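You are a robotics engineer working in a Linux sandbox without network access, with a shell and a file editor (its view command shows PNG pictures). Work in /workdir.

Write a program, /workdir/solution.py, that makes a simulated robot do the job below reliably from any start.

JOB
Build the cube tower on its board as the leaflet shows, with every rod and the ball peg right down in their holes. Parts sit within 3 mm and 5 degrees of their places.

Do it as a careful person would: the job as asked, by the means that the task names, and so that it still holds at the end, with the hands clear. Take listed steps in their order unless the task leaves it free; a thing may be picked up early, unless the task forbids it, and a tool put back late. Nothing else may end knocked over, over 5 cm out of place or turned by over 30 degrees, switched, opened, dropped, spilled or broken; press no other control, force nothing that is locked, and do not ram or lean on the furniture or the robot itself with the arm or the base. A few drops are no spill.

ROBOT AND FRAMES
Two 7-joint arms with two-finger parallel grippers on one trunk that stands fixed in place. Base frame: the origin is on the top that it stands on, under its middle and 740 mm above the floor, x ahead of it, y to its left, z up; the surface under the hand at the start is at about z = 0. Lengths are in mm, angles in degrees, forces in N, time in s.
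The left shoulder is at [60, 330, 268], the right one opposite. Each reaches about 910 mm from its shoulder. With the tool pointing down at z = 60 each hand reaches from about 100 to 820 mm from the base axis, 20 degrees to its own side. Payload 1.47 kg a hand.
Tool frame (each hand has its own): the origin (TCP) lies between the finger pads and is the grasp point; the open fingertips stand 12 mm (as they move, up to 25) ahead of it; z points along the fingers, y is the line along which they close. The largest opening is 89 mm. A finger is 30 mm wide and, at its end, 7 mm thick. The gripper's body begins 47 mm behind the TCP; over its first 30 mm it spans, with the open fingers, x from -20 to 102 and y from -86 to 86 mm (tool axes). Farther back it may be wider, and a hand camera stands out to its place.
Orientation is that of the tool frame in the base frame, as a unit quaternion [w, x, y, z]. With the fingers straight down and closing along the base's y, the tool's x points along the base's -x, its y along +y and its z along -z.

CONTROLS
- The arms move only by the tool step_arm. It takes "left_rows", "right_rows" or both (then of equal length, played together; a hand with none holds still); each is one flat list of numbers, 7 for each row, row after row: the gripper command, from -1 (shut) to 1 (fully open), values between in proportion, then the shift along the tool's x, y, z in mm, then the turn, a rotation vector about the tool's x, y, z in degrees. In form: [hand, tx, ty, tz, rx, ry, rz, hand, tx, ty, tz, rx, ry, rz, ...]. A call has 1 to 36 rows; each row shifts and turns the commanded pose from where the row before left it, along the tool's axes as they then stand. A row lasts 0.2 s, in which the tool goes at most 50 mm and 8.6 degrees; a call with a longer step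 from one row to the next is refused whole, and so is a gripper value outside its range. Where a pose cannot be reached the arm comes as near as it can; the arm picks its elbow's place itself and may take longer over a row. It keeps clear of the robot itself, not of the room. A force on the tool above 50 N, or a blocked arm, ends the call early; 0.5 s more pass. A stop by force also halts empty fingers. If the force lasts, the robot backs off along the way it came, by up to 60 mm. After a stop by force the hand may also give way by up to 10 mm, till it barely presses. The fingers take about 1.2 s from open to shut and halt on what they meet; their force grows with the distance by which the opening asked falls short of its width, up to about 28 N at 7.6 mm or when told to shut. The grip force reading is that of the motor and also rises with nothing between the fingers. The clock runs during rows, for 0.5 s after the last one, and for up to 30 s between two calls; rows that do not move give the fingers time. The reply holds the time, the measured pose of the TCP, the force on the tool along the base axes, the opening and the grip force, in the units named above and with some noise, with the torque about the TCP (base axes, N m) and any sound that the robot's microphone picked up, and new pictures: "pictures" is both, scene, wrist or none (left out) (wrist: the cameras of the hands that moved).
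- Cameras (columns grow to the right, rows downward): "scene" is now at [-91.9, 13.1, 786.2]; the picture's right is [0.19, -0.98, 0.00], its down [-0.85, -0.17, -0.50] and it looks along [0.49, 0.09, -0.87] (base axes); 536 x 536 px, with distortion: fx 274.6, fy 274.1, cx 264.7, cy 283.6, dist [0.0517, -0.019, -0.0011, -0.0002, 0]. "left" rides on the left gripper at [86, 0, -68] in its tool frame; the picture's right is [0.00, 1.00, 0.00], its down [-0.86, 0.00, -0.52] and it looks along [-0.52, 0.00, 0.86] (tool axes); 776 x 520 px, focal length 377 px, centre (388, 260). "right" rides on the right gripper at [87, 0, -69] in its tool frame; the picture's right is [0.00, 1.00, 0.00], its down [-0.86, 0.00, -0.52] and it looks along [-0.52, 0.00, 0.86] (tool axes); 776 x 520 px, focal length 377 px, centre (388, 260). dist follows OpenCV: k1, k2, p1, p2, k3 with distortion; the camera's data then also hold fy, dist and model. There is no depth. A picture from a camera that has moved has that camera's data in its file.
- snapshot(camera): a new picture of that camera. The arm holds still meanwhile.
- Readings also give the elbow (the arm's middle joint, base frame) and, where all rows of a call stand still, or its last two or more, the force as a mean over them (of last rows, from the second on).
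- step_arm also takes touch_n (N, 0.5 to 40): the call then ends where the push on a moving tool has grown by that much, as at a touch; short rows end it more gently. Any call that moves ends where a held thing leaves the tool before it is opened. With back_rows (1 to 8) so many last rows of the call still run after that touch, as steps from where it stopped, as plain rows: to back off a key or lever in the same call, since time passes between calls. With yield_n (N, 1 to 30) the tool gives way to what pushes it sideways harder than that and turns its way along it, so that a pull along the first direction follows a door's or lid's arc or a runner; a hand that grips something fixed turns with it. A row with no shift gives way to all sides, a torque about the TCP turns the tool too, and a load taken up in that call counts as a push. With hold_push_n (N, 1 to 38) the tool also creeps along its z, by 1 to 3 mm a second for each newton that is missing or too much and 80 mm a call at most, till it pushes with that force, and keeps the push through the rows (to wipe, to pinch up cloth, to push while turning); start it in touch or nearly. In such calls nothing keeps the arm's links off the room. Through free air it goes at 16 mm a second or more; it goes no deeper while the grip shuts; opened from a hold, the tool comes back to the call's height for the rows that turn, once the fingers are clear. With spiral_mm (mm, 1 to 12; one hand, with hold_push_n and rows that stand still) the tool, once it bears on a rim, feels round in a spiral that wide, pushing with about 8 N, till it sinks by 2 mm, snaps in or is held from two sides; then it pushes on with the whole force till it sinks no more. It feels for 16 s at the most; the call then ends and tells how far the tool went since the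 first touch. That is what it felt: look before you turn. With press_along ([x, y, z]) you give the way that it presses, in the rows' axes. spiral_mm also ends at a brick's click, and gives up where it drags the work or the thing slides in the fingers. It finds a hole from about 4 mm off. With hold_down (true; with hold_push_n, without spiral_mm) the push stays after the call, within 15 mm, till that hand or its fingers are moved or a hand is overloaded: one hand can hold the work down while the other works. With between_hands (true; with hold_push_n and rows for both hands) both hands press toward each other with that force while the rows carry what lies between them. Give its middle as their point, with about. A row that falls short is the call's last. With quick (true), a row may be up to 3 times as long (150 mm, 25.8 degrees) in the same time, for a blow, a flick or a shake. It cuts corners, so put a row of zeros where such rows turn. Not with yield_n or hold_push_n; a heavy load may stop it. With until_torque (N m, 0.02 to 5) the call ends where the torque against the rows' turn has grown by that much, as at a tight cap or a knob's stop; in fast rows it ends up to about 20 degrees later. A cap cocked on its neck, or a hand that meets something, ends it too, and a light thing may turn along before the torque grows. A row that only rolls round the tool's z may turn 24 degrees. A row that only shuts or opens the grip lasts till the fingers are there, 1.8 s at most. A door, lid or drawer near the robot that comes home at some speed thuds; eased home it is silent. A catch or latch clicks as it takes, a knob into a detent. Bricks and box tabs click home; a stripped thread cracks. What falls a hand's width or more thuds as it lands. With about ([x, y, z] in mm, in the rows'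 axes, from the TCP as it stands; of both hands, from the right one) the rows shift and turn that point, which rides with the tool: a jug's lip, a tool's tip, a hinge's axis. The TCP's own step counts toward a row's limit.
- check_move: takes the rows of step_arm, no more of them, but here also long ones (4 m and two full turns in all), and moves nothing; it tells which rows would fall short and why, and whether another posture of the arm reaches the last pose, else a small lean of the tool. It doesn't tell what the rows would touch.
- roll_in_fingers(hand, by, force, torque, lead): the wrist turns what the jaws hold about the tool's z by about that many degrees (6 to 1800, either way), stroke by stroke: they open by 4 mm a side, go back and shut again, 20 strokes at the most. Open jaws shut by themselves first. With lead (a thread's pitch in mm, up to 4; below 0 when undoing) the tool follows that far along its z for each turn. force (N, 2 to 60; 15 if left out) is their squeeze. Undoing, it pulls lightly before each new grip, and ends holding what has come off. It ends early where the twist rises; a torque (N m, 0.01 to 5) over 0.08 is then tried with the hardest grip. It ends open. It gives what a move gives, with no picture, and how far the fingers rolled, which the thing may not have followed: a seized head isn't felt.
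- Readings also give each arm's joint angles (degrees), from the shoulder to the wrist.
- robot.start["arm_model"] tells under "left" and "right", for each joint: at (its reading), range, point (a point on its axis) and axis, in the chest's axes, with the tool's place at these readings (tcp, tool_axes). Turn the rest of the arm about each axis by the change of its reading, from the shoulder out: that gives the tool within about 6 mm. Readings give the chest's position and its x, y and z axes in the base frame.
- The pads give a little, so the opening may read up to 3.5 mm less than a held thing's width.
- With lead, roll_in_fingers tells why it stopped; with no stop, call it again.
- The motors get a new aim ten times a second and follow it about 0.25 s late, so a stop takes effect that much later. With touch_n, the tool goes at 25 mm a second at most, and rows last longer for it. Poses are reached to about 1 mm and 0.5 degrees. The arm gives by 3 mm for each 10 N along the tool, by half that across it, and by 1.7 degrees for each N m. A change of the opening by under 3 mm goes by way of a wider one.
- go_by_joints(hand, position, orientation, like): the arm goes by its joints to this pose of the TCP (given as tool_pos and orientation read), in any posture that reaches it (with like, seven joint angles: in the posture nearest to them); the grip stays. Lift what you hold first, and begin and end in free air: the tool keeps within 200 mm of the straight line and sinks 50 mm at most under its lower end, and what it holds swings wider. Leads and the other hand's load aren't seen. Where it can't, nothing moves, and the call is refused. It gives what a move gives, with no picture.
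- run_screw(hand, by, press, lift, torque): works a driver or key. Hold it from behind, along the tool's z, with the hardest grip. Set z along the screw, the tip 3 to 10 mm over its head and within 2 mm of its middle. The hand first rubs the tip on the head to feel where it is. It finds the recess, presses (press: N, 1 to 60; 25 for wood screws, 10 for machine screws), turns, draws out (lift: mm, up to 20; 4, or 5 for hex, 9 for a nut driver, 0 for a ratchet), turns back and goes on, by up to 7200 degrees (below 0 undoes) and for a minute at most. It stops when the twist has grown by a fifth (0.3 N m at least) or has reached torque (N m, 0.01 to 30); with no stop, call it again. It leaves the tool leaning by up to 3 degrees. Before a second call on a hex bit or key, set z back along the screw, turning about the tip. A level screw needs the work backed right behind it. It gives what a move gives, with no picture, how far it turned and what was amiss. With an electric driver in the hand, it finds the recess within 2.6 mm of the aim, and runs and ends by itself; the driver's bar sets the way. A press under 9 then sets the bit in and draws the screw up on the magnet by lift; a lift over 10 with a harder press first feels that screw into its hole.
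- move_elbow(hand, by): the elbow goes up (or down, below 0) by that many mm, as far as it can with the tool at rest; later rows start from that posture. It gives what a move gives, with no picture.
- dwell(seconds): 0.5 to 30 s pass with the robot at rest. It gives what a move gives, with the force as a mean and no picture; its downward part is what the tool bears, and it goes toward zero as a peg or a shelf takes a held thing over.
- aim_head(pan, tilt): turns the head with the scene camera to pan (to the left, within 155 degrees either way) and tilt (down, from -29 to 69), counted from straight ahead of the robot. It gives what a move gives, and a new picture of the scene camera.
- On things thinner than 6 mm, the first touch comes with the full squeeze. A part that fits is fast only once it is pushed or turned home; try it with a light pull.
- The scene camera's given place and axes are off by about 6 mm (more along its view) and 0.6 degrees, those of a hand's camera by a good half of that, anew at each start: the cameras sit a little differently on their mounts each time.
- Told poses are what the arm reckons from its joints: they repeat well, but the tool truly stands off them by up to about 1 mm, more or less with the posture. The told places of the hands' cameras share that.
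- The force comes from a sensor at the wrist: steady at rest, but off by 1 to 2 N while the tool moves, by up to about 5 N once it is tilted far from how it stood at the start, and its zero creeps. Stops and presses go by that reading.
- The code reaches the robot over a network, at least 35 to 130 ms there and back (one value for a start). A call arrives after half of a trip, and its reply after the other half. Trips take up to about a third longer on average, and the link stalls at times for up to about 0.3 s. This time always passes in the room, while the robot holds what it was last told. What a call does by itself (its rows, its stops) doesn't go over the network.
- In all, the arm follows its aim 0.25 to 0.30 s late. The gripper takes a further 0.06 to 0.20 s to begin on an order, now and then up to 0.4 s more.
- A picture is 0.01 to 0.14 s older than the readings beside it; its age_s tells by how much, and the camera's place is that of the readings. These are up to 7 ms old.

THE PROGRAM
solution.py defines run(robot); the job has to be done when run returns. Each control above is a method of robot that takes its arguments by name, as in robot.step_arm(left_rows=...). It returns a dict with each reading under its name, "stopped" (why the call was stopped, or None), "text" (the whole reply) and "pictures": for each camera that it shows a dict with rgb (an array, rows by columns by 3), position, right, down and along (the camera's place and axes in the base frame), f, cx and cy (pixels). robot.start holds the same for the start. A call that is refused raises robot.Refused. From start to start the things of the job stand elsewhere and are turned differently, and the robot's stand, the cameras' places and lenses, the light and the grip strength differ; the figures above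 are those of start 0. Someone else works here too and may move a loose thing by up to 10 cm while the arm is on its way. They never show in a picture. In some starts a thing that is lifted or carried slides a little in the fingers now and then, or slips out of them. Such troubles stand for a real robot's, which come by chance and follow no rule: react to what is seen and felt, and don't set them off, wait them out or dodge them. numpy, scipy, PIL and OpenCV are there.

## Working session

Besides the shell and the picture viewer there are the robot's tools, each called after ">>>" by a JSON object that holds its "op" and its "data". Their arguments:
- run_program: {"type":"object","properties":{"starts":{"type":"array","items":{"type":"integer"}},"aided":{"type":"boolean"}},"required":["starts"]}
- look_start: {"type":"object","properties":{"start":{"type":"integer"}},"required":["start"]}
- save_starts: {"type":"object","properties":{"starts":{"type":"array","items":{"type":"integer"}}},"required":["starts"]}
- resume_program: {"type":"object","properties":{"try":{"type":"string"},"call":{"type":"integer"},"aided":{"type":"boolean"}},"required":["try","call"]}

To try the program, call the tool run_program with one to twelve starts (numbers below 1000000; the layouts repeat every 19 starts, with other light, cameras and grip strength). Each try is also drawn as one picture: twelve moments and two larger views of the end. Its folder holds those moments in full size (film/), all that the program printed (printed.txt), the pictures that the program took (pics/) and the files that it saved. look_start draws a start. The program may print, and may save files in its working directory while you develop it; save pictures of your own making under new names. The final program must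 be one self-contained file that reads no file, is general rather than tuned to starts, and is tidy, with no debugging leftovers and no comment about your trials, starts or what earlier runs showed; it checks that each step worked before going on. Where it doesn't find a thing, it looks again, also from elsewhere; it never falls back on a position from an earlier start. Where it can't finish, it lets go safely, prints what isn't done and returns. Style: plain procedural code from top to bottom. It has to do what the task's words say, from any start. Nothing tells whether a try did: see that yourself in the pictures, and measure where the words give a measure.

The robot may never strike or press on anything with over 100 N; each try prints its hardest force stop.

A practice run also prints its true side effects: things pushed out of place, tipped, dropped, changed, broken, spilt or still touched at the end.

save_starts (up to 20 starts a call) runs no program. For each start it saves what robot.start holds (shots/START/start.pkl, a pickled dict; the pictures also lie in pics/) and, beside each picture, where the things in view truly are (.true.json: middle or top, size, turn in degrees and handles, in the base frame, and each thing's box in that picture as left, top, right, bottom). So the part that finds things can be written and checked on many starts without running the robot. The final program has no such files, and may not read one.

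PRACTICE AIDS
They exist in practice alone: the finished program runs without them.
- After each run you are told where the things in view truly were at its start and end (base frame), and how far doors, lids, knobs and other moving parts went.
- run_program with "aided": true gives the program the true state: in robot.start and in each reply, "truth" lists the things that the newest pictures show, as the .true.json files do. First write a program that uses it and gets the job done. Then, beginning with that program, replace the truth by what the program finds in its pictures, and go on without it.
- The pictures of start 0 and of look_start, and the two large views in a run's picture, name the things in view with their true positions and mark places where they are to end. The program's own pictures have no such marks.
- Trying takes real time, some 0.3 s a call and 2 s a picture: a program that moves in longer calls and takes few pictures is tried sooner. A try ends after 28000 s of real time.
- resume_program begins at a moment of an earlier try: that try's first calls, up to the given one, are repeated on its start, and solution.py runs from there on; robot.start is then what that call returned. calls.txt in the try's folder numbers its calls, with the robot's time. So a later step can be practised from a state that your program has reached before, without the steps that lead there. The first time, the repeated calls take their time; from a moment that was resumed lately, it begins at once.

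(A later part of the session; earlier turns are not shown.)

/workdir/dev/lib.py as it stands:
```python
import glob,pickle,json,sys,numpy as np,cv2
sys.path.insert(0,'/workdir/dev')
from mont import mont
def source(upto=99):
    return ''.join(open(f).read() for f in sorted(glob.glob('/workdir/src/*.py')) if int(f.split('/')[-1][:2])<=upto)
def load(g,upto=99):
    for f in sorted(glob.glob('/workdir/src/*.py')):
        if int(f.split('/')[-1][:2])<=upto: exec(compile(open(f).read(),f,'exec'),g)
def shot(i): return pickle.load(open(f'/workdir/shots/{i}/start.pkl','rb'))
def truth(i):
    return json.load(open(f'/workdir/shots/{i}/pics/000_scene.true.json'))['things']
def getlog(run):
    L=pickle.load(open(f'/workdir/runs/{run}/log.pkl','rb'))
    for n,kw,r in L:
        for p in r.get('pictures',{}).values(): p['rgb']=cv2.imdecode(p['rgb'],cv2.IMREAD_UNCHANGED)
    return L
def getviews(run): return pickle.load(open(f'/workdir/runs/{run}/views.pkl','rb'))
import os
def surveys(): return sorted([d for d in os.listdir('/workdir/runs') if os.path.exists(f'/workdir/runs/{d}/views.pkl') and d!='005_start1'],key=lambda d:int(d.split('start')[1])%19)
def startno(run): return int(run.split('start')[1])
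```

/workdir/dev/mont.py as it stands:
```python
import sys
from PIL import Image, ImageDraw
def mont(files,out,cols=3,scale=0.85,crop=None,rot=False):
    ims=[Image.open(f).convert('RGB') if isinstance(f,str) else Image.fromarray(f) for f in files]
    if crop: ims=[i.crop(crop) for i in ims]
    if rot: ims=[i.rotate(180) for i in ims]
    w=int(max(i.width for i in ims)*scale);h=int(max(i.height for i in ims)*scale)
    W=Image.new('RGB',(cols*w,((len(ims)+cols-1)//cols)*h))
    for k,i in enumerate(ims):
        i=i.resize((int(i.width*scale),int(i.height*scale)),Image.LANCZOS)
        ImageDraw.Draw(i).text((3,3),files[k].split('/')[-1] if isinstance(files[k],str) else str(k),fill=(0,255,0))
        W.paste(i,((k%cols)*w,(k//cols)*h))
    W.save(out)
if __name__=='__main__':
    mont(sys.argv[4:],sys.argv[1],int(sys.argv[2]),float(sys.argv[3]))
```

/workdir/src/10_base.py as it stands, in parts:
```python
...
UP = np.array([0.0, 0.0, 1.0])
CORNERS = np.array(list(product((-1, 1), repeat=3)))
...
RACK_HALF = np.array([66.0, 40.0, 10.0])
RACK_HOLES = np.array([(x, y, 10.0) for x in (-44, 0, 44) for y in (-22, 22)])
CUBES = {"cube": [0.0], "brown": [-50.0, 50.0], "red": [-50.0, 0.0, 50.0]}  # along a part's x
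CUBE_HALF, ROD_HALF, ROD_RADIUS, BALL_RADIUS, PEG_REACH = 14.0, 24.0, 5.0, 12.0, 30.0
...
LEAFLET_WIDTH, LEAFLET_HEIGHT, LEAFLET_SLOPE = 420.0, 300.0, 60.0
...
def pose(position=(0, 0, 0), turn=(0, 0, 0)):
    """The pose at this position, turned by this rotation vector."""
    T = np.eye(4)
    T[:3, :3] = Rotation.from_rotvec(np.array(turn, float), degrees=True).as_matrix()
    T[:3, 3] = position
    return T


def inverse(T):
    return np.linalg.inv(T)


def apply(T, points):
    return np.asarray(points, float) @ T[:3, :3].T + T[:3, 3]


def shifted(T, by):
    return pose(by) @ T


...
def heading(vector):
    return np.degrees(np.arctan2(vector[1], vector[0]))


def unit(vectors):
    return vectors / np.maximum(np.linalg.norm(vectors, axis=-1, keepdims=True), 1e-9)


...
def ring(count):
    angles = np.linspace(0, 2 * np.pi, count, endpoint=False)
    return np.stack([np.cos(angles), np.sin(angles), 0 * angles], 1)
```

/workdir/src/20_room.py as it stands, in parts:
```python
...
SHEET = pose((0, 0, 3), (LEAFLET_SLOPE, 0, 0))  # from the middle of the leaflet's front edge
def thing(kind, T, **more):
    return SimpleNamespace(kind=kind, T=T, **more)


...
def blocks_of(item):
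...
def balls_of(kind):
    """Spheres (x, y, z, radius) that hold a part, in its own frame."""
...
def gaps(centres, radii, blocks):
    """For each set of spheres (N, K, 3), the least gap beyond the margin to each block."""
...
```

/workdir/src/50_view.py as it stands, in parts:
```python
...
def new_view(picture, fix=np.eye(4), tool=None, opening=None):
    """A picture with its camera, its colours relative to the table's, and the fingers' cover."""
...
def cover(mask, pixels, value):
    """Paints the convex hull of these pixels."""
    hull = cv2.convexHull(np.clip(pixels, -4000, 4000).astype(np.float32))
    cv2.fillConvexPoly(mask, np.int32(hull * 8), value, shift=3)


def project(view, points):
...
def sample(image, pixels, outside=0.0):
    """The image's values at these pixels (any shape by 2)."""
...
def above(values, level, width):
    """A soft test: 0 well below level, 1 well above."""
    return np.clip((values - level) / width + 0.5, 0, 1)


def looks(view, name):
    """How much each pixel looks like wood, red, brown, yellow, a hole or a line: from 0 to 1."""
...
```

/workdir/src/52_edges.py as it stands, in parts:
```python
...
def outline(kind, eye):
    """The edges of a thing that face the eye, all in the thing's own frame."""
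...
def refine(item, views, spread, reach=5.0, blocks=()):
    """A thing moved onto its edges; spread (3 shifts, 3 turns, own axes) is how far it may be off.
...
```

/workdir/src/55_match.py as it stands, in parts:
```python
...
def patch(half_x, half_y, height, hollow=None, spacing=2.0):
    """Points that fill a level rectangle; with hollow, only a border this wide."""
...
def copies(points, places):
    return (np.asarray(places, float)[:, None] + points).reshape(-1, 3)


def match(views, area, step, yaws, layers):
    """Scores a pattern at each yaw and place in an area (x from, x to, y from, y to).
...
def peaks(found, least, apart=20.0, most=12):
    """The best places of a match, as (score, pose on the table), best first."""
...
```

View /workdir/v/a.png

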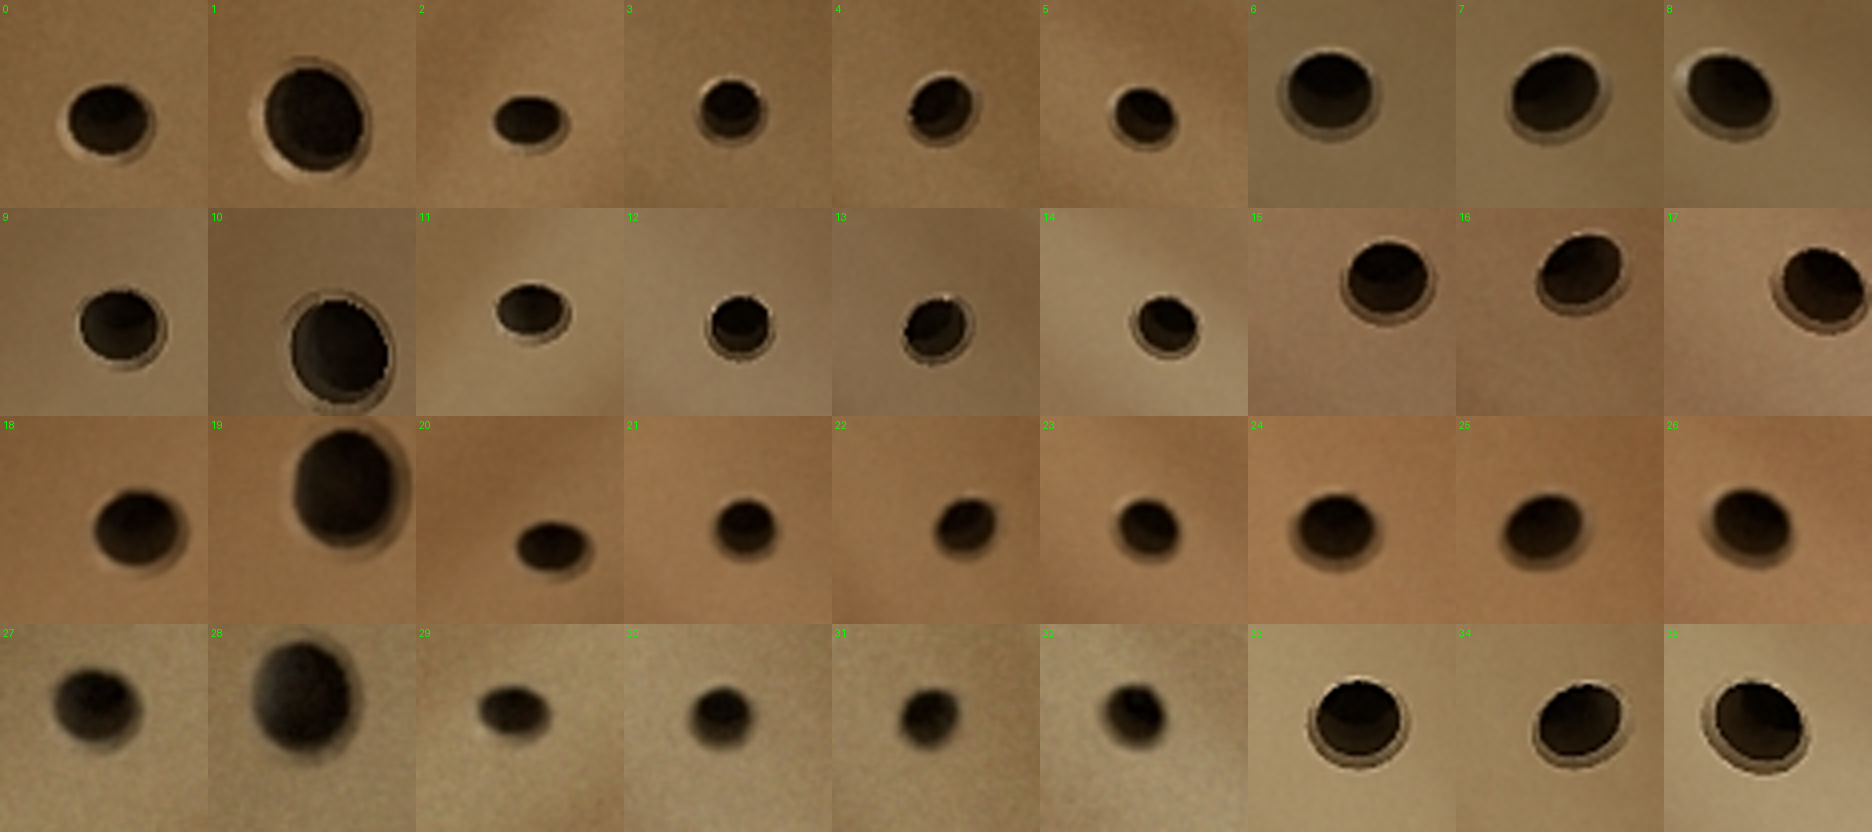

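```bash
cd /workdir; cat > src/57_things.py <<'E'
# ---------------------------------------------------------------- finding the loose things

KIT = {"rack": 2, "red": 3, "brown": 2, "cube": 1, "peg": 1, "rod": 11}
ON_TABLE = [5, 5, 0.01, 0.01, 0.01, 6]  # how far a thing that rests on the table may be off


def mask_leaflet(job, view):
    """Takes the leaflet, whose drawings have the parts' colours, out of a view."""
    for item in job.things:
        if item.kind == "leaflet":
            half = np.array([LEAFLET_WIDTH, LEAFLET_HEIGHT, 0]) / 2
            corners = apply(item.T @ SHEET, CORNERS * half + (0, half[1], 0))
            dense = np.vstack([np.linspace(a, b, 12) for a, b in product(corners[::2], repeat=2)])
            ahead = dense[(dense - view.T[:3, 3]) @ view.T[:3, 2] > 40]
            if len(ahead) > 2:
                cover(view.clear, project(view, ahead), 0)
    return view


def overlap(first, second):
    """Whether two things would be in each other."""
    if first.kind in ("rack", "board"):
        balls = patch(RACK_HALF[0] - 10, RACK_HALF[1] - 10, 0, spacing=15)
        balls = np.c_[balls, np.full(len(balls), 10)]
    else:
        balls = balls_of(first.kind)
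    return gaps(apply(first.T, balls[:, :3])[None], 0.3 * balls[:, 3], blocks_of(second)).min() < -2


def best_fit(item, views, spread, reach, blocks=()):
    """A thing refined in the view that shows it best: near, whole and from above."""
    def worth(view):
        ray = view.T[:3, 3] - item.T[:3, 3]
        corners = apply(item.T, outline(item.kind, apply(inverse(item.T), view.T[:3, 3]))[0][::8])
        return sample(view.clear, project(view, corners)).mean() ** 3 * ray[2] ** 2 / (ray @ ray) ** 1.5

    fits = [refine(item, [view], spread, reach, blocks) for view in sorted(views, key=worth)[-2:]]
    return max(fits, key=lambda fit: fit.support * min(fit.share + 0.2, 1))


def guesses(kind, views, area):
    """Rough poses at which the pictures have the colours of such a thing."""
    if kind == "rack":
        layers = [("wood", patch(63, 37, 20, spacing=3), 1),
                  ("wood", patch(80, 54, 10, hollow=9, spacing=3), -0.7)]
        found = peaks(match(views, area, 3, np.arange(0, 180, 6), layers), 0.35, 40, 10)
        return [shifted(T, UP * RACK_HALF[2]) for _, T in found]
    if kind == "peg":
        return [shifted(T, UP * height) for height in (34, 12) for _, T in peaks(
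            match(views, area, 2, [0], [("yellow", copies(7 * ring(10), [UP * height]), 1)]), 0.4, 20, 3)]
    places = np.outer(CUBES[kind], (1, 0, 0))
    layers = [(kind, copies(patch(12, 12, height, hollow=3), places), 0.5) for height in (2, 27)]
    layers.append((kind, copies(patch(21, 21, 14, hollow=3), places), -0.4))
    yaws = np.arange(0, 90, 10) if kind == "cube" else np.arange(0, 180, 4)
    return [shifted(T, UP * CUBE_HALF) for _, T in peaks(match(views, area, 2.5, yaws, layers), 0.42, 20, 10)]


def find(job, kind, views, area):
    """Adds the things of this kind that the views show in an area and that are not yet known."""
    def is_new(item):
        return not any(overlap(item, other) for other in job.things + job.built if other.kind != "rod")

    fits = []
    for T in guesses(kind, views, area):
        if is_new(thing(kind, T)):
            spread = [5, 5, 10, 0.01, 0.01, 0.01] if kind == "peg" else ON_TABLE
            fits.append(best_fit(thing(kind, T), views, spread, 6))
    find.debug = [(f.T[:3, 3].round(1), round(heading(f.T[:3, 0]), 1), round(f.support, 2), round(f.share, 2)) for f in fits]
    for fit in sorted(fits, key=lambda fit: -fit.support):
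        if fit.support > 0.45 and fit.share > 0.5 and is_new(fit) and lacking(job, kind):
            job.things.append(fit)


def lacking(job, kind):
    held = [arm.load for arm in job.arm.values() if arm.load is not None]
    return KIT[kind] - sum(item.kind == kind for item in job.things + job.built + held)


E
cd dev; cat >> lib.py <<'E'
def draw(g,view,items,scale=1,col=(0,255,0)):
    im=view.raw['rgb'].copy();im[view.clear<0.5]=im[view.clear<0.5]*0.6+np.array([0,0,80])
    im=cv2.resize(im,None,fx=scale,fy=scale,interpolation=cv2.INTER_CUBIC)
    for it in items:
        if it.kind=='leaflet': continue
        P=g['apply'](it.T,g['outline'](it.kind,g['apply'](g['inverse'](it.T),view.T[:3,3]))[0])
        P=P[~g['hidden'](P,view.T[:3,3],g['blocks_of'](it))]
        for p in (g['project'](view,P)+.5)*scale-.5:
            if abs(p).max()<5000: cv2.circle(im,tuple(np.int32(p*4)),3,col,-1,shift=2)
    return im
def alltruth(run):
    i=startno(run)%19;out=[]
    for f in glob.glob(f'/workdir/shots/{i}/pics/*.true.json'):
        for t in json.load(open(f))['things']:
            if not any(t['name']==o['name'] and t['centre']==o['centre'] for o in out): out.append(t)
    return out
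KN={'rod rack':'rack','red three-cube link':'red','brown two-cube link':'brown','brown cube':'cube','yellow ball peg':'peg','silver rod':'rod'}
E
cat > t_det.py <<'E'
from lib import *
import time
load(globals())
np.set_printoptions(suppress=True,linewidth=250)
C=pickle.load(open('cal.pkl','rb'))
for run in surveys():
    if sys.argv[1:] and str(startno(run)) not in sys.argv[1:]: continue
    V=getviews(run)
    board=thing('board',C[run,'left'][0])
    job=SimpleNamespace(things=[board,thing('leaflet',C[run,'leaflet'])],built=[],arm={},board=board)
    vs=[mask_leaflet(job,new_view(raw,C[run,h][1],tool,op)) for tag,h,tool,op,raw in V if tag=='survey']
    x,y=board.T[:2,3];t=time.time();T=alltruth(run);s=''
    for kind in ('rack','red','brown','cube','peg'):
        n=len(job.things);find(job,kind,vs,(20,x+420,y-580,y+580))
        s+=' | '+kind+(' LACK' if lacking(job,kind) else '')
        for it in job.things[n:]:
            e=[np.array(it.T[:2,3])-q['centre'][:2] for q in T if KN.get(q['name'])==kind]
            e=min(e,key=np.linalg.norm) if e else [99,99]
            s+=' %.2f'%it.support+('(%.1f)'%np.linalg.norm(e) if np.linalg.norm(e)<30 else '')+('z%.0f'%it.T[2,3] if kind=='peg' else '')
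        rest=[d[2] for d in find.debug if not any(np.allclose(d[0],it.T[:3,3],atol=3) for it in job.things[n:])]
        if rest: s+=' x%.2f'%max(rest)
    print(startno(run),s,round(time.time()-t,1))
    if sys.argv[1:]: mont([draw(globals(),v,job.things) for v in vs],'../v/a.png',3,0.8)
E
python3 t_det.py
```

```text
0  | rack 0.91 0.84 | red 0.88(1.1) 0.88(0.3) 0.81(1.8) x0.64 | brown 0.87(2.8) 0.74(1.7) x0.38 | cube 0.93 | peg 0.75z32 x0.75 5.3
20  | rack 0.91 0.64 | red 0.89(1.6) 0.85(1.4) 0.83(1.3) x0.64 | brown 0.90(1.6) 0.81(0.6) x0.39 | cube 0.86 | peg LACK 5.1
21  | rack 0.83(1.1) 0.82(2.9) | red 0.90(2.2) 0.89(0.6) 0.84(1.2) x0.67 | brown 0.86(0.4) 0.85(0.2) x0.41 | cube 0.93(0.8) | peg LACK 5.2
22  | rack 0.91 0.80 | red 0.89(2.0) 0.85(1.3) 0.84(2.1) x0.61 | brown 0.84(1.0) 0.81(0.8) x0.36 | cube 0.96 | peg 0.83z31 x0.83 5.6
23  | rack 0.81 0.78 | red 0.96(0.4) 0.92(0.7) 0.91(0.4) x0.63 | brown 0.93(0.7) 0.90(1.4) x0.42 | cube 0.90 | peg LACK 5.0
5  | rack 0.91 0.72 | red 0.96(0.5) 0.94(1.3) 0.84(0.8) x0.73 | brown 0.87(2.2) 0.80(2.3) x0.53 | cube 0.95 | peg LACK 5.6
25  | rack 0.94 0.72 | red 0.89(1.8) 0.88(3.2) 0.83(1.3) x0.60 | brown 0.84(0.9) 0.81(2.2) x0.60 | cube 0.90 | peg 1.00z20 x1.00 5.4
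26  | rack 0.88(0.7) 0.77(1.4) | red 0.91(1.0) 0.81(1.1) 0.77(1.1) x0.62 | brown 0.84(0.8) 0.82(1.4) x0.41 | cube 0.84(0.4) | peg 0.83(0.8)z28 x0.83 5.5
27  | rack 0.85 0.82 | red 0.93(0.2) 0.92(1.0) 0.90(0.5) x0.64 | brown 0.73(0.6) 0.69(0.3) x0.42 | cube 0.81(0.4) | peg 1.00(2.5)z26 x0.83 5.7
28  | rack 0.79 0.67 | red 0.93(0.1) 0.86(1.9) 0.84(2.0) x0.63 | brown 0.71(2.3) 0.69(1.2) x0.56 | cube 0.77 | peg LACK 5.3
15  | rack 0.91 0.85 | red 0.92(0.7) 0.91(0.8) 0.83(0.1) x0.73 | brown 0.97(1.7) 0.87(1.2) x0.51 | cube 0.95(1.8) | peg 0.67(0.9)z33 x0.67 5.2
```

```bash
cd /workdir/dev; python3 t_det.py 21; python3 - <<'E'
from lib import *
load(globals())
C=pickle.load(open('cal.pkl','rb'))
ims=[]
for run in surveys():
    V=getviews(run)
    board=thing('board',C[run,'left'][0])
    job=SimpleNamespace(things=[board,thing('leaflet',C[run,'leaflet'])],built=[],arm={},board=board)
    vs=[mask_leaflet(job,new_view(raw,C[run,h][1],tool,op)) for tag,h,tool,op,raw in V if tag=='survey']
    best=[]
    for v in vs:
        y=cv2.blur(looks(v,'yellow')*v.clear,(11,11));k=np.unravel_index(y.argmax(),y.shape)
        best.append((y.max(),k,v))
    best.sort(key=lambda b:-b[0])
    for s,k,v in best[:2]:
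        c=cv2.getRectSubPix(v.raw['rgb'],(70,70),(float(k[1]),float(k[0])));L=np.log(v.rgb[k[0]-2:k[0]+3,k[1]-2:k[1]+3].mean((0,1)))
        c=cv2.resize(c,None,fx=3,fy=3,interpolation=cv2.INTER_CUBIC)
        cv2.putText(c,'%d %.2f a%.2f b%.2f l%.2f'%(startno(run),s,L[0]-L[1],L[1]-L[2],L[1]),(2,200),0,.4,(255,255,255));ims.append(c)
mont(ims,'../v/b.png',8,1)
E
```

```text
21  | rack 0.83(1.1) 0.82(2.9) | red 0.90(2.2) 0.89(0.6) 0.84(1.2) x0.67 | brown 0.86(0.4) 0.85(0.2) x0.41 | cube 0.93(0.8) | peg LACK 5.6
```

View /workdir/v/a.png

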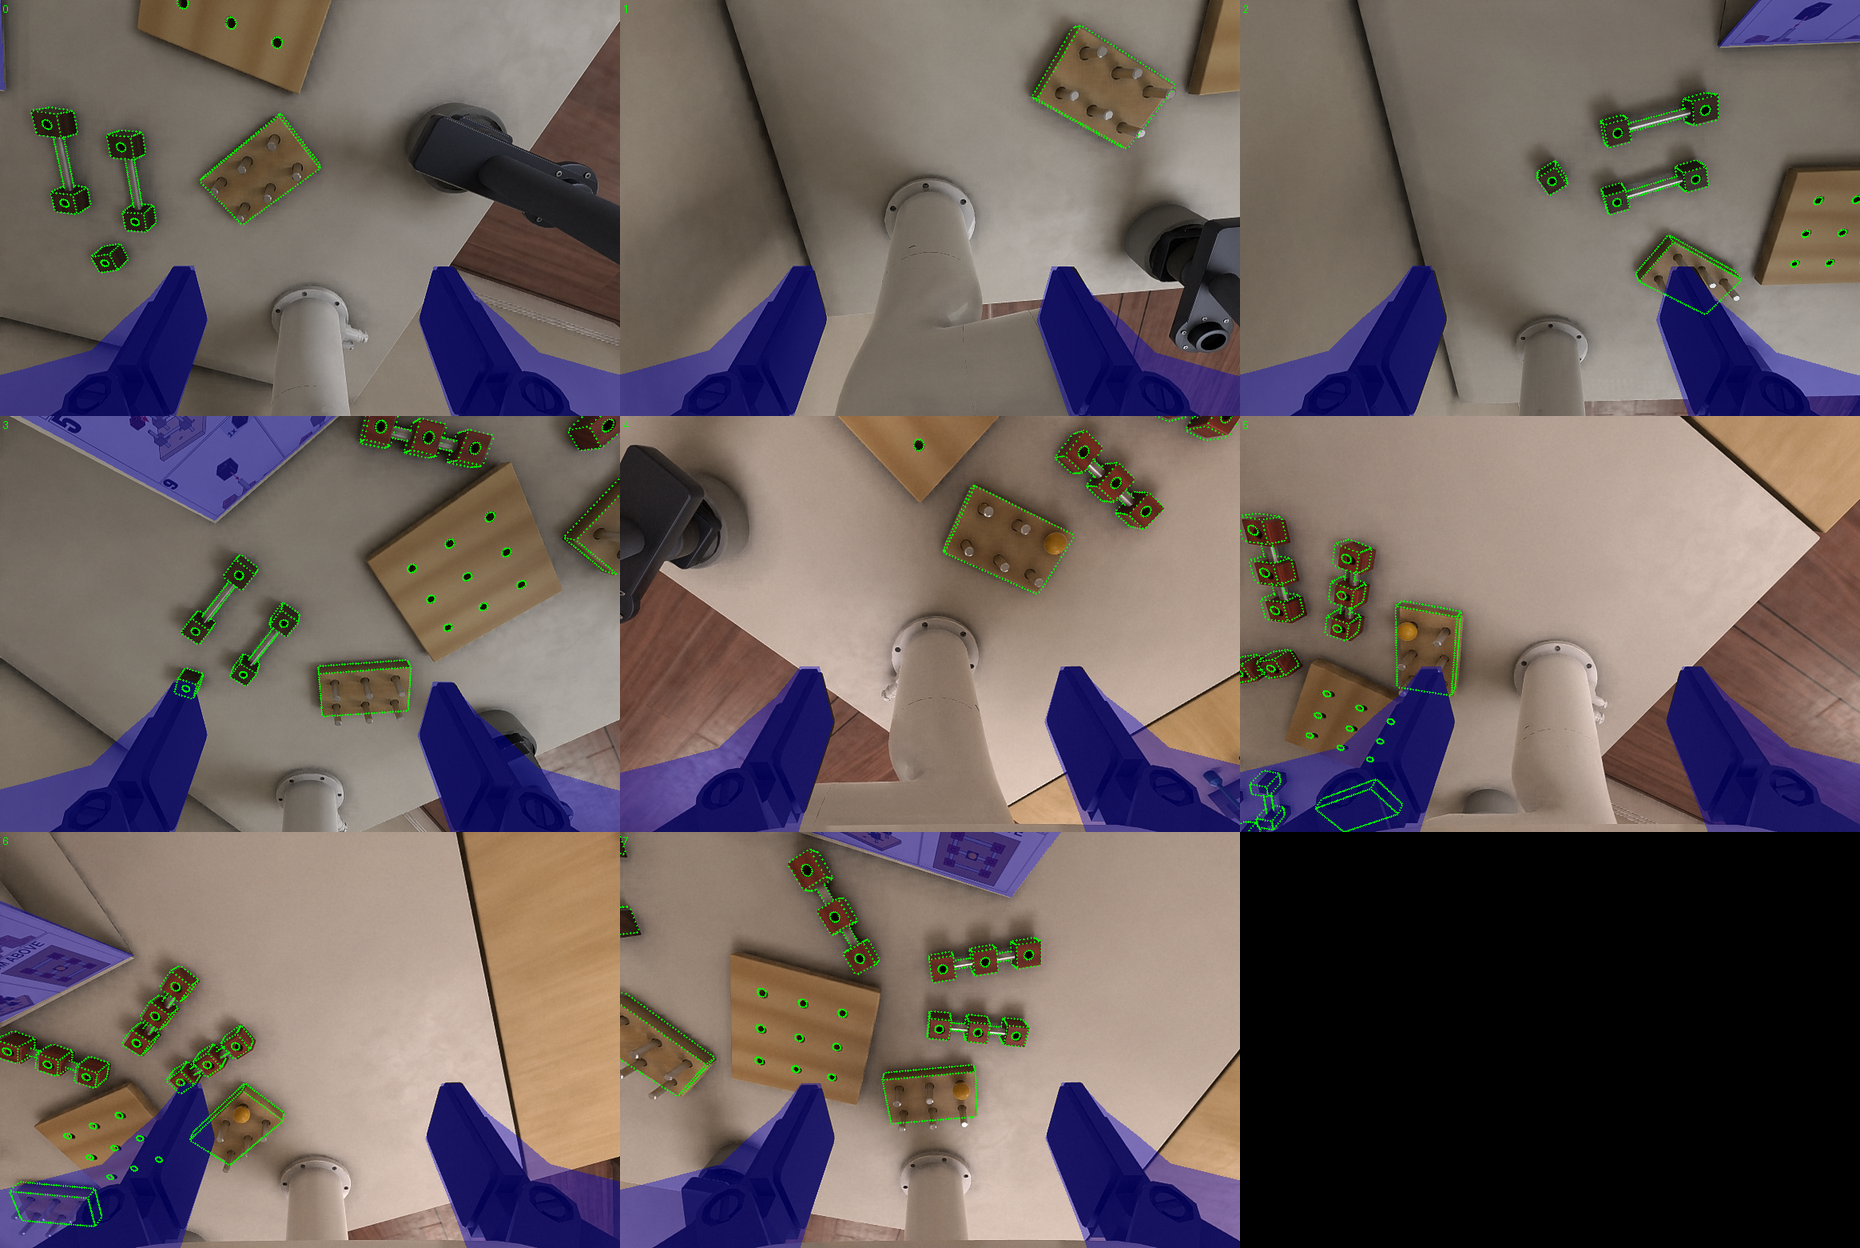

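View /workdir/v/b.png

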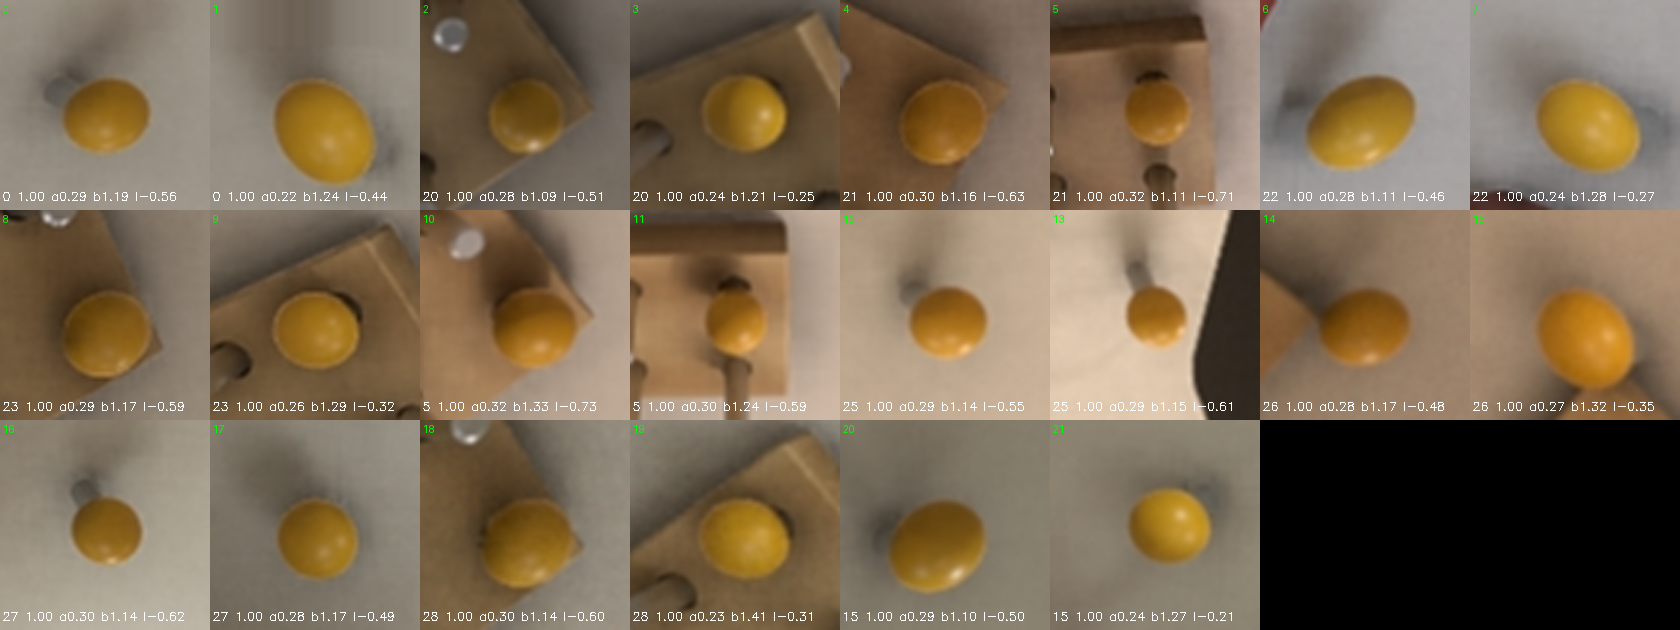

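```bash
cd /workdir/dev; cat > t_occ.py <<'E'
from lib import *
load(globals())
np.set_printoptions(suppress=True,linewidth=250)
C=pickle.load(open('cal.pkl','rb'))
F=[];E=[];ims=[]
for run in surveys():
    V=getviews(run)
    board=thing('board',C[run,'left'][0])
    job=SimpleNamespace(things=[board,thing('leaflet',C[run,'leaflet'])],built=[],arm={},board=board)
    vs=[mask_leaflet(job,new_view(raw,C[run,h][1],tool,op)) for tag,h,tool,op,raw in V if tag=='survey']
    x,y=board.T[:2,3]
    find(job,'rack',vs,(20,x+420,y-580,y+580))
    for rack in job.things[2:]:
        for v in vs:
            if sample(v.clear,project(v,apply(rack.T,copies(RACK_HOLES,[(0,0,0),(0,0,36)])))).min()<1 or unit(v.T[:3,3]-rack.T[:3,3])[2]<0.75: continue
            r=refine(rack,[v],ON_TABLE,4)
            for k,hole in enumerate(RACK_HOLES):
                px=project(v,apply(r.T,hole+2.5*ring(8)-UP))
                wood=np.median(sample(v.rgb,project(v,apply(r.T,hole+14*ring(16))))[:,1])
                m=sample(v.rgb,px)[:,1]/wood
                top=np.log(sample(v.rgb,project(v,apply(r.T,hole+2*ring(8)+36*UP))).mean(0))
                rod=refine(thing('rod',r.T@pose(hole+12*UP)),[v],[.5,.5,.5,1,1,.01],2)
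                F.append((np.percentile(m,80),top[1]-top[2],rod.support,startno(run),k,rack.T[1,3]>y))
                c=cv2.getRectSubPix(v.raw['rgb'],(50,50),tuple(project(v,apply(r.T,hole+10*UP))));ims.append(cv2.resize(c,None,fx=3,fy=3,interpolation=cv2.INTER_CUBIC))
F=np.array(F);o=np.argsort(F[:,0]);print(len(F));print(F[o[:36]].round(2).T);print(np.sort(F[:,2])[:30].round(2))
mont([ims[k] for k in o[:36]],'../v/a.png',12,1)
E
python3 t_occ.py
```

```text
342
[[ 0.16  0.16  0.17  0.17  0.18  0.19  0.2   0.2   0.21  0.22  0.22  0.23  0.23  0.3   0.36  0.38  0.38  0.41  0.52  0.54  0.55  0.56  0.57  0.57  0.57  0.58  0.58  0.59  0.59  0.59  0.59  0.59  0.59  0.6   0.61  0.61]
 [ 0.12  0.19  0.22  0.22  0.2   0.3   0.32  0.34  0.27  0.01  0.29  0.18  0.31  0.34  0.33  0.35  0.32  0.35 -0.13 -0.07 -0.1  -0.08 -0.04 -0.14 -0.11 -0.09 -0.06 -0.07 -0.14 -0.02 -0.07 -0.14 -0.07 -0.12 -0.11 -0.07]
 [ 0.17  0.24  0.2   0.26  0.24  0.28  0.2   0.26  0.15  0.31  0.24  0.24  0.31  0.15  0.15  0.11  0.19  0.21  0.78  0.81  0.72  0.78  0.65  0.74  0.66  0.59  0.53  0.49  0.74  0.85  0.42  0.72  0.59  0.87  0.69  0.65]
 [22.   15.    0.   25.   27.   15.   22.   25.   26.   26.   27.   26.    0.   15.    0.   22.   26.   27.   25.   15.    5.   21.   20.   26.    5.   27.   15.   20.   26.   22.   20.   26.    5.   25.   28.    5.  ]
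 [ 0.    0.    0.    0.    0.    0.    0.    0.    0.    0.    0.    0.    0.    0.    0.    0.    0.    0.    1.    1.    1.    1.    0.    3.    5.    4.    1.    1.    1.    1.    5.    2.    3.    3.    1.    1.  ]
 [ 0.    0.    0.    0.    0.    0.    0.    0.    0.    0.    0.    0.    0.    0.    0.    0.    0.    0.    0.    0.    1.    0.    1.    0.    1.    0.    0.    0.    0.    0.    1.    0.    0.    0.    0.    0.  ]]
[0.11 0.15 0.15 0.15 0.17 0.19 0.2  0.2  0.21 0.22 0.24 0.24 0.24 0.24 0.24 0.25 0.26 0.26 0.26 0.26 0.28 0.28 0.3  0.31 0.31 0.33 0.35 0.37 0.41 0.41]
```

View /workdir/v/a.png

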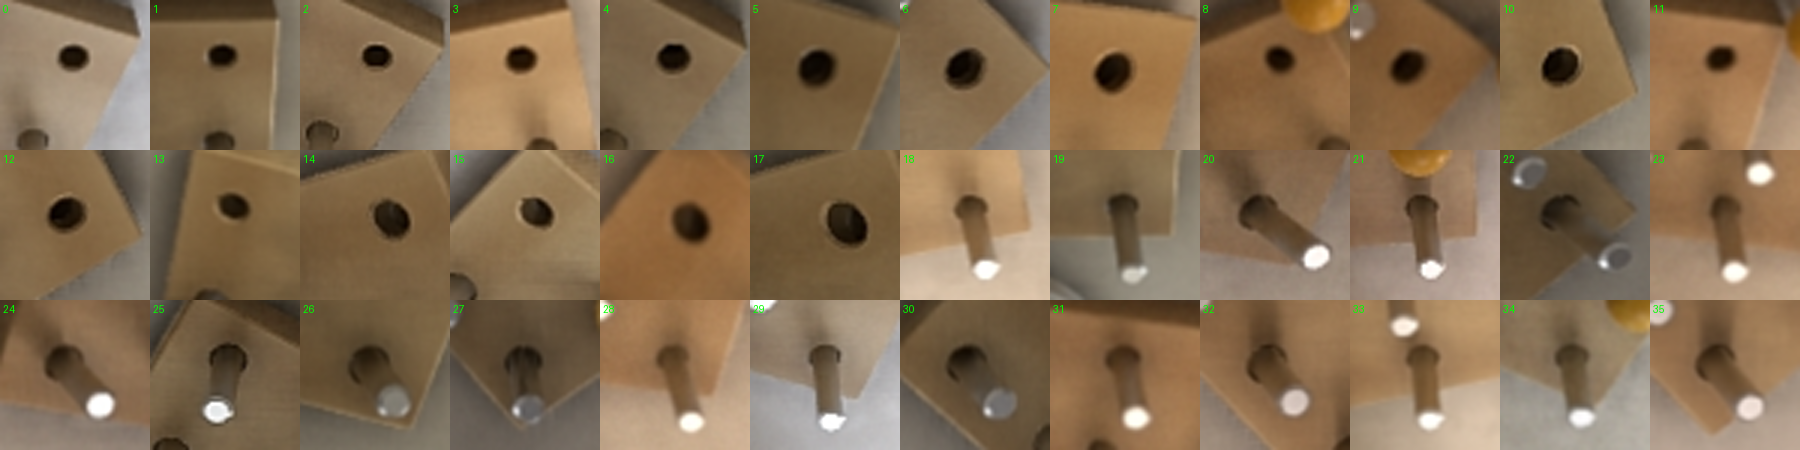

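```bash
cd /workdir; grep -E "^([0-9]+in|push8|   wanted|   T)" runs/004_start2/printed.txt | cut -c1-190 | head -24; python3 - <<'E'
import pickle
L=pickle.load(open('/workdir/runs/004_start2/log.pkl','rb'))
print([r['stopped'] for t,r in L if t=='0in'])
print([r['text'].split('head pan')[1] for t,r in L if t=='push8'][0])
E
grep -n -i "spiral\|sank" runs/003_start2/printed.txt | cut -c1-420 | head -4
```

```text
0in right t 23.3 p [335.3 -30.3  63. ] err [ 0.3 -0.3 13. ] [ 0.16  0.04 -0.1 ] F [-0.1, -0.1, -0.1] None [0.02, 0.0, 0.0] open 10.0 25.1 J [ 66   6 -18 142   3  33 -75] stopped in row 5 (ri
   wanted z 54
push8 right t 25.3 p [335.6 -30.   55. ] err [ 0.6  0.  -8. ] [ 0.06  0.1  -0.1 ] F [-2.5, -2.9, 8.3] [-1.8, -2.1, 5.67] [-0.1, 0.11, 0.0] open 10.0 25.0 J [ 65   7 -18 142   4  32 -76] None
   T silver rod [335.0, -30.0, 33.0] -68.0 0
1in right t 46.7 p [235.6 -30.2  57.4] err [ 0.6 -0.2  7.4] [-0.15  0.21  0.14] F [-0.3, 0.3, 0.5] None [-0.03, 0.0, 0.0] open 10.0 24.9 J [146 -68 -86 147 -74  74 -12] stopped in row 8 (rig
   wanted z 54
push8 right t 48.8 p [235.8 -29.8  57.3] err [ 0.8  0.2 -0.1] [-0.2   0.11  0.14] F [-1.0, -3.4, 10.2] [-0.76, -1.8, 7.94] [-0.16, 0.02, 0.0] open 10.0 24.9 J [146 -68 -86 147 -74  74 -12] N
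   T silver rod [235.0, -30.0, 33.0] -69.0 0
2in right t 70.0 p [ 336.1 -130.8   57. ] err [ 1.1 -0.8  7. ] [-0.36 -0.3   0.15] F [0.1, -0.1, 0.1] None [-0.03, 0.03, 0.01] open 10.0 24.4 J [121 -76 -85 148 -78  81 -19] stopped in row 5
   wanted z 54
push8 right t 72.0 p [ 336.2 -131.    56.7] err [ 1.2 -1.  -0.3] [-0.36 -0.3   0.15] F [-1.6, -2.5, 7.5] [-1.55, -2.52, 7.36] [-0.09, 0.09, 0.01] open 10.0 24.7 J [121 -76 -85 148 -78  81 -1
   T silver rod [335.0, -129.0, 33.0] -69.0 0
3in right t 93.0 p [ 235.7 -130.1   70.8] err [ 0.7 -0.1 20.8] [-0.16 -0.02  0.15] F [0.0, 0.3, -0.4] None [-0.03, 0.0, 0.01] open 10.0 25.3 J [115 -65 -75 163 -68  70 -10] stopped in row 5 
   wanted z 54
push8 right t 95.0 p [ 236.  -129.6   62.1] err [ 1.   0.4 -8.7] [-0.32 -0.05  0.15] F [-1.2, -1.5, 6.7] [-0.91, -0.98, 4.8] [-0.06, 0.06, 0.01] open 10.0 24.6 J [116 -64 -77 163 -69  69 -10
   T silver rod [236.0, -130.0, 33.0] -69.0 0
4in left t 121.6 p [336.2 -79.7  73.4] err [1.2 0.3 5.4] [ 0.24 -0.08  0.16] F [0.5, 0.4, 0.9] None [-0.08, 0.08, 0.01] open 9.6 25.0 J [ 32  19  24 122 -12  41 -25] stopped in row 8 (left h
   wanted z 72
push8 left t 123.7 p [336.8 -80.7  73.3] err [ 1.8 -0.7 -0.1] [ 0.08 -0.24  0.16] F [-0.6, 1.2, 8.1] [-0.53, 1.07, 6.97] [0.03, 0.12, 0.01] open 9.6 24.3 J [ 32  19  24 122 -12  41 -25] None
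   T brown two-cube link [335.0, -79.0, 60.0] 90.0 0
5in left t 147.2 p [234.8 -80.3  73.8] err [-0.2 -0.3  5.8] [ 0.16 -0.    0.16] F [0.1, 0.2, 1.3] None [0.07, 0.01, 0.0] open 9.6 24.9 J [ 33  12  34 133 -11  38 -15] stopped in row 8 (left 
   wanted z 72
push8 left t 149.3 p [235.8 -80.4  73.6] err [ 0.8 -0.4 -0.2] [ 0.08 -0.08  0.16] F [0.4, 0.9, 7.1] [0.2, 1.07, 6.65] [0.16, 0.07, 0.01] open 9.6 25.0 J [ 33  12  34 133 -11  38 -15] None No
   T brown two-cube link [236.0, -79.0, 60.0] -90.0 0
["stopped in row 5 (right hand): the force on the tool changed by as much as was asked; the commanded pose now lies on the row's line, as far along as the tool got"]
, tilt: [3.8, 54.3]
101:stopped in row 5 (left hand): it sank and bears again, or is held from two sides; the commanded pose is now the measured one
```

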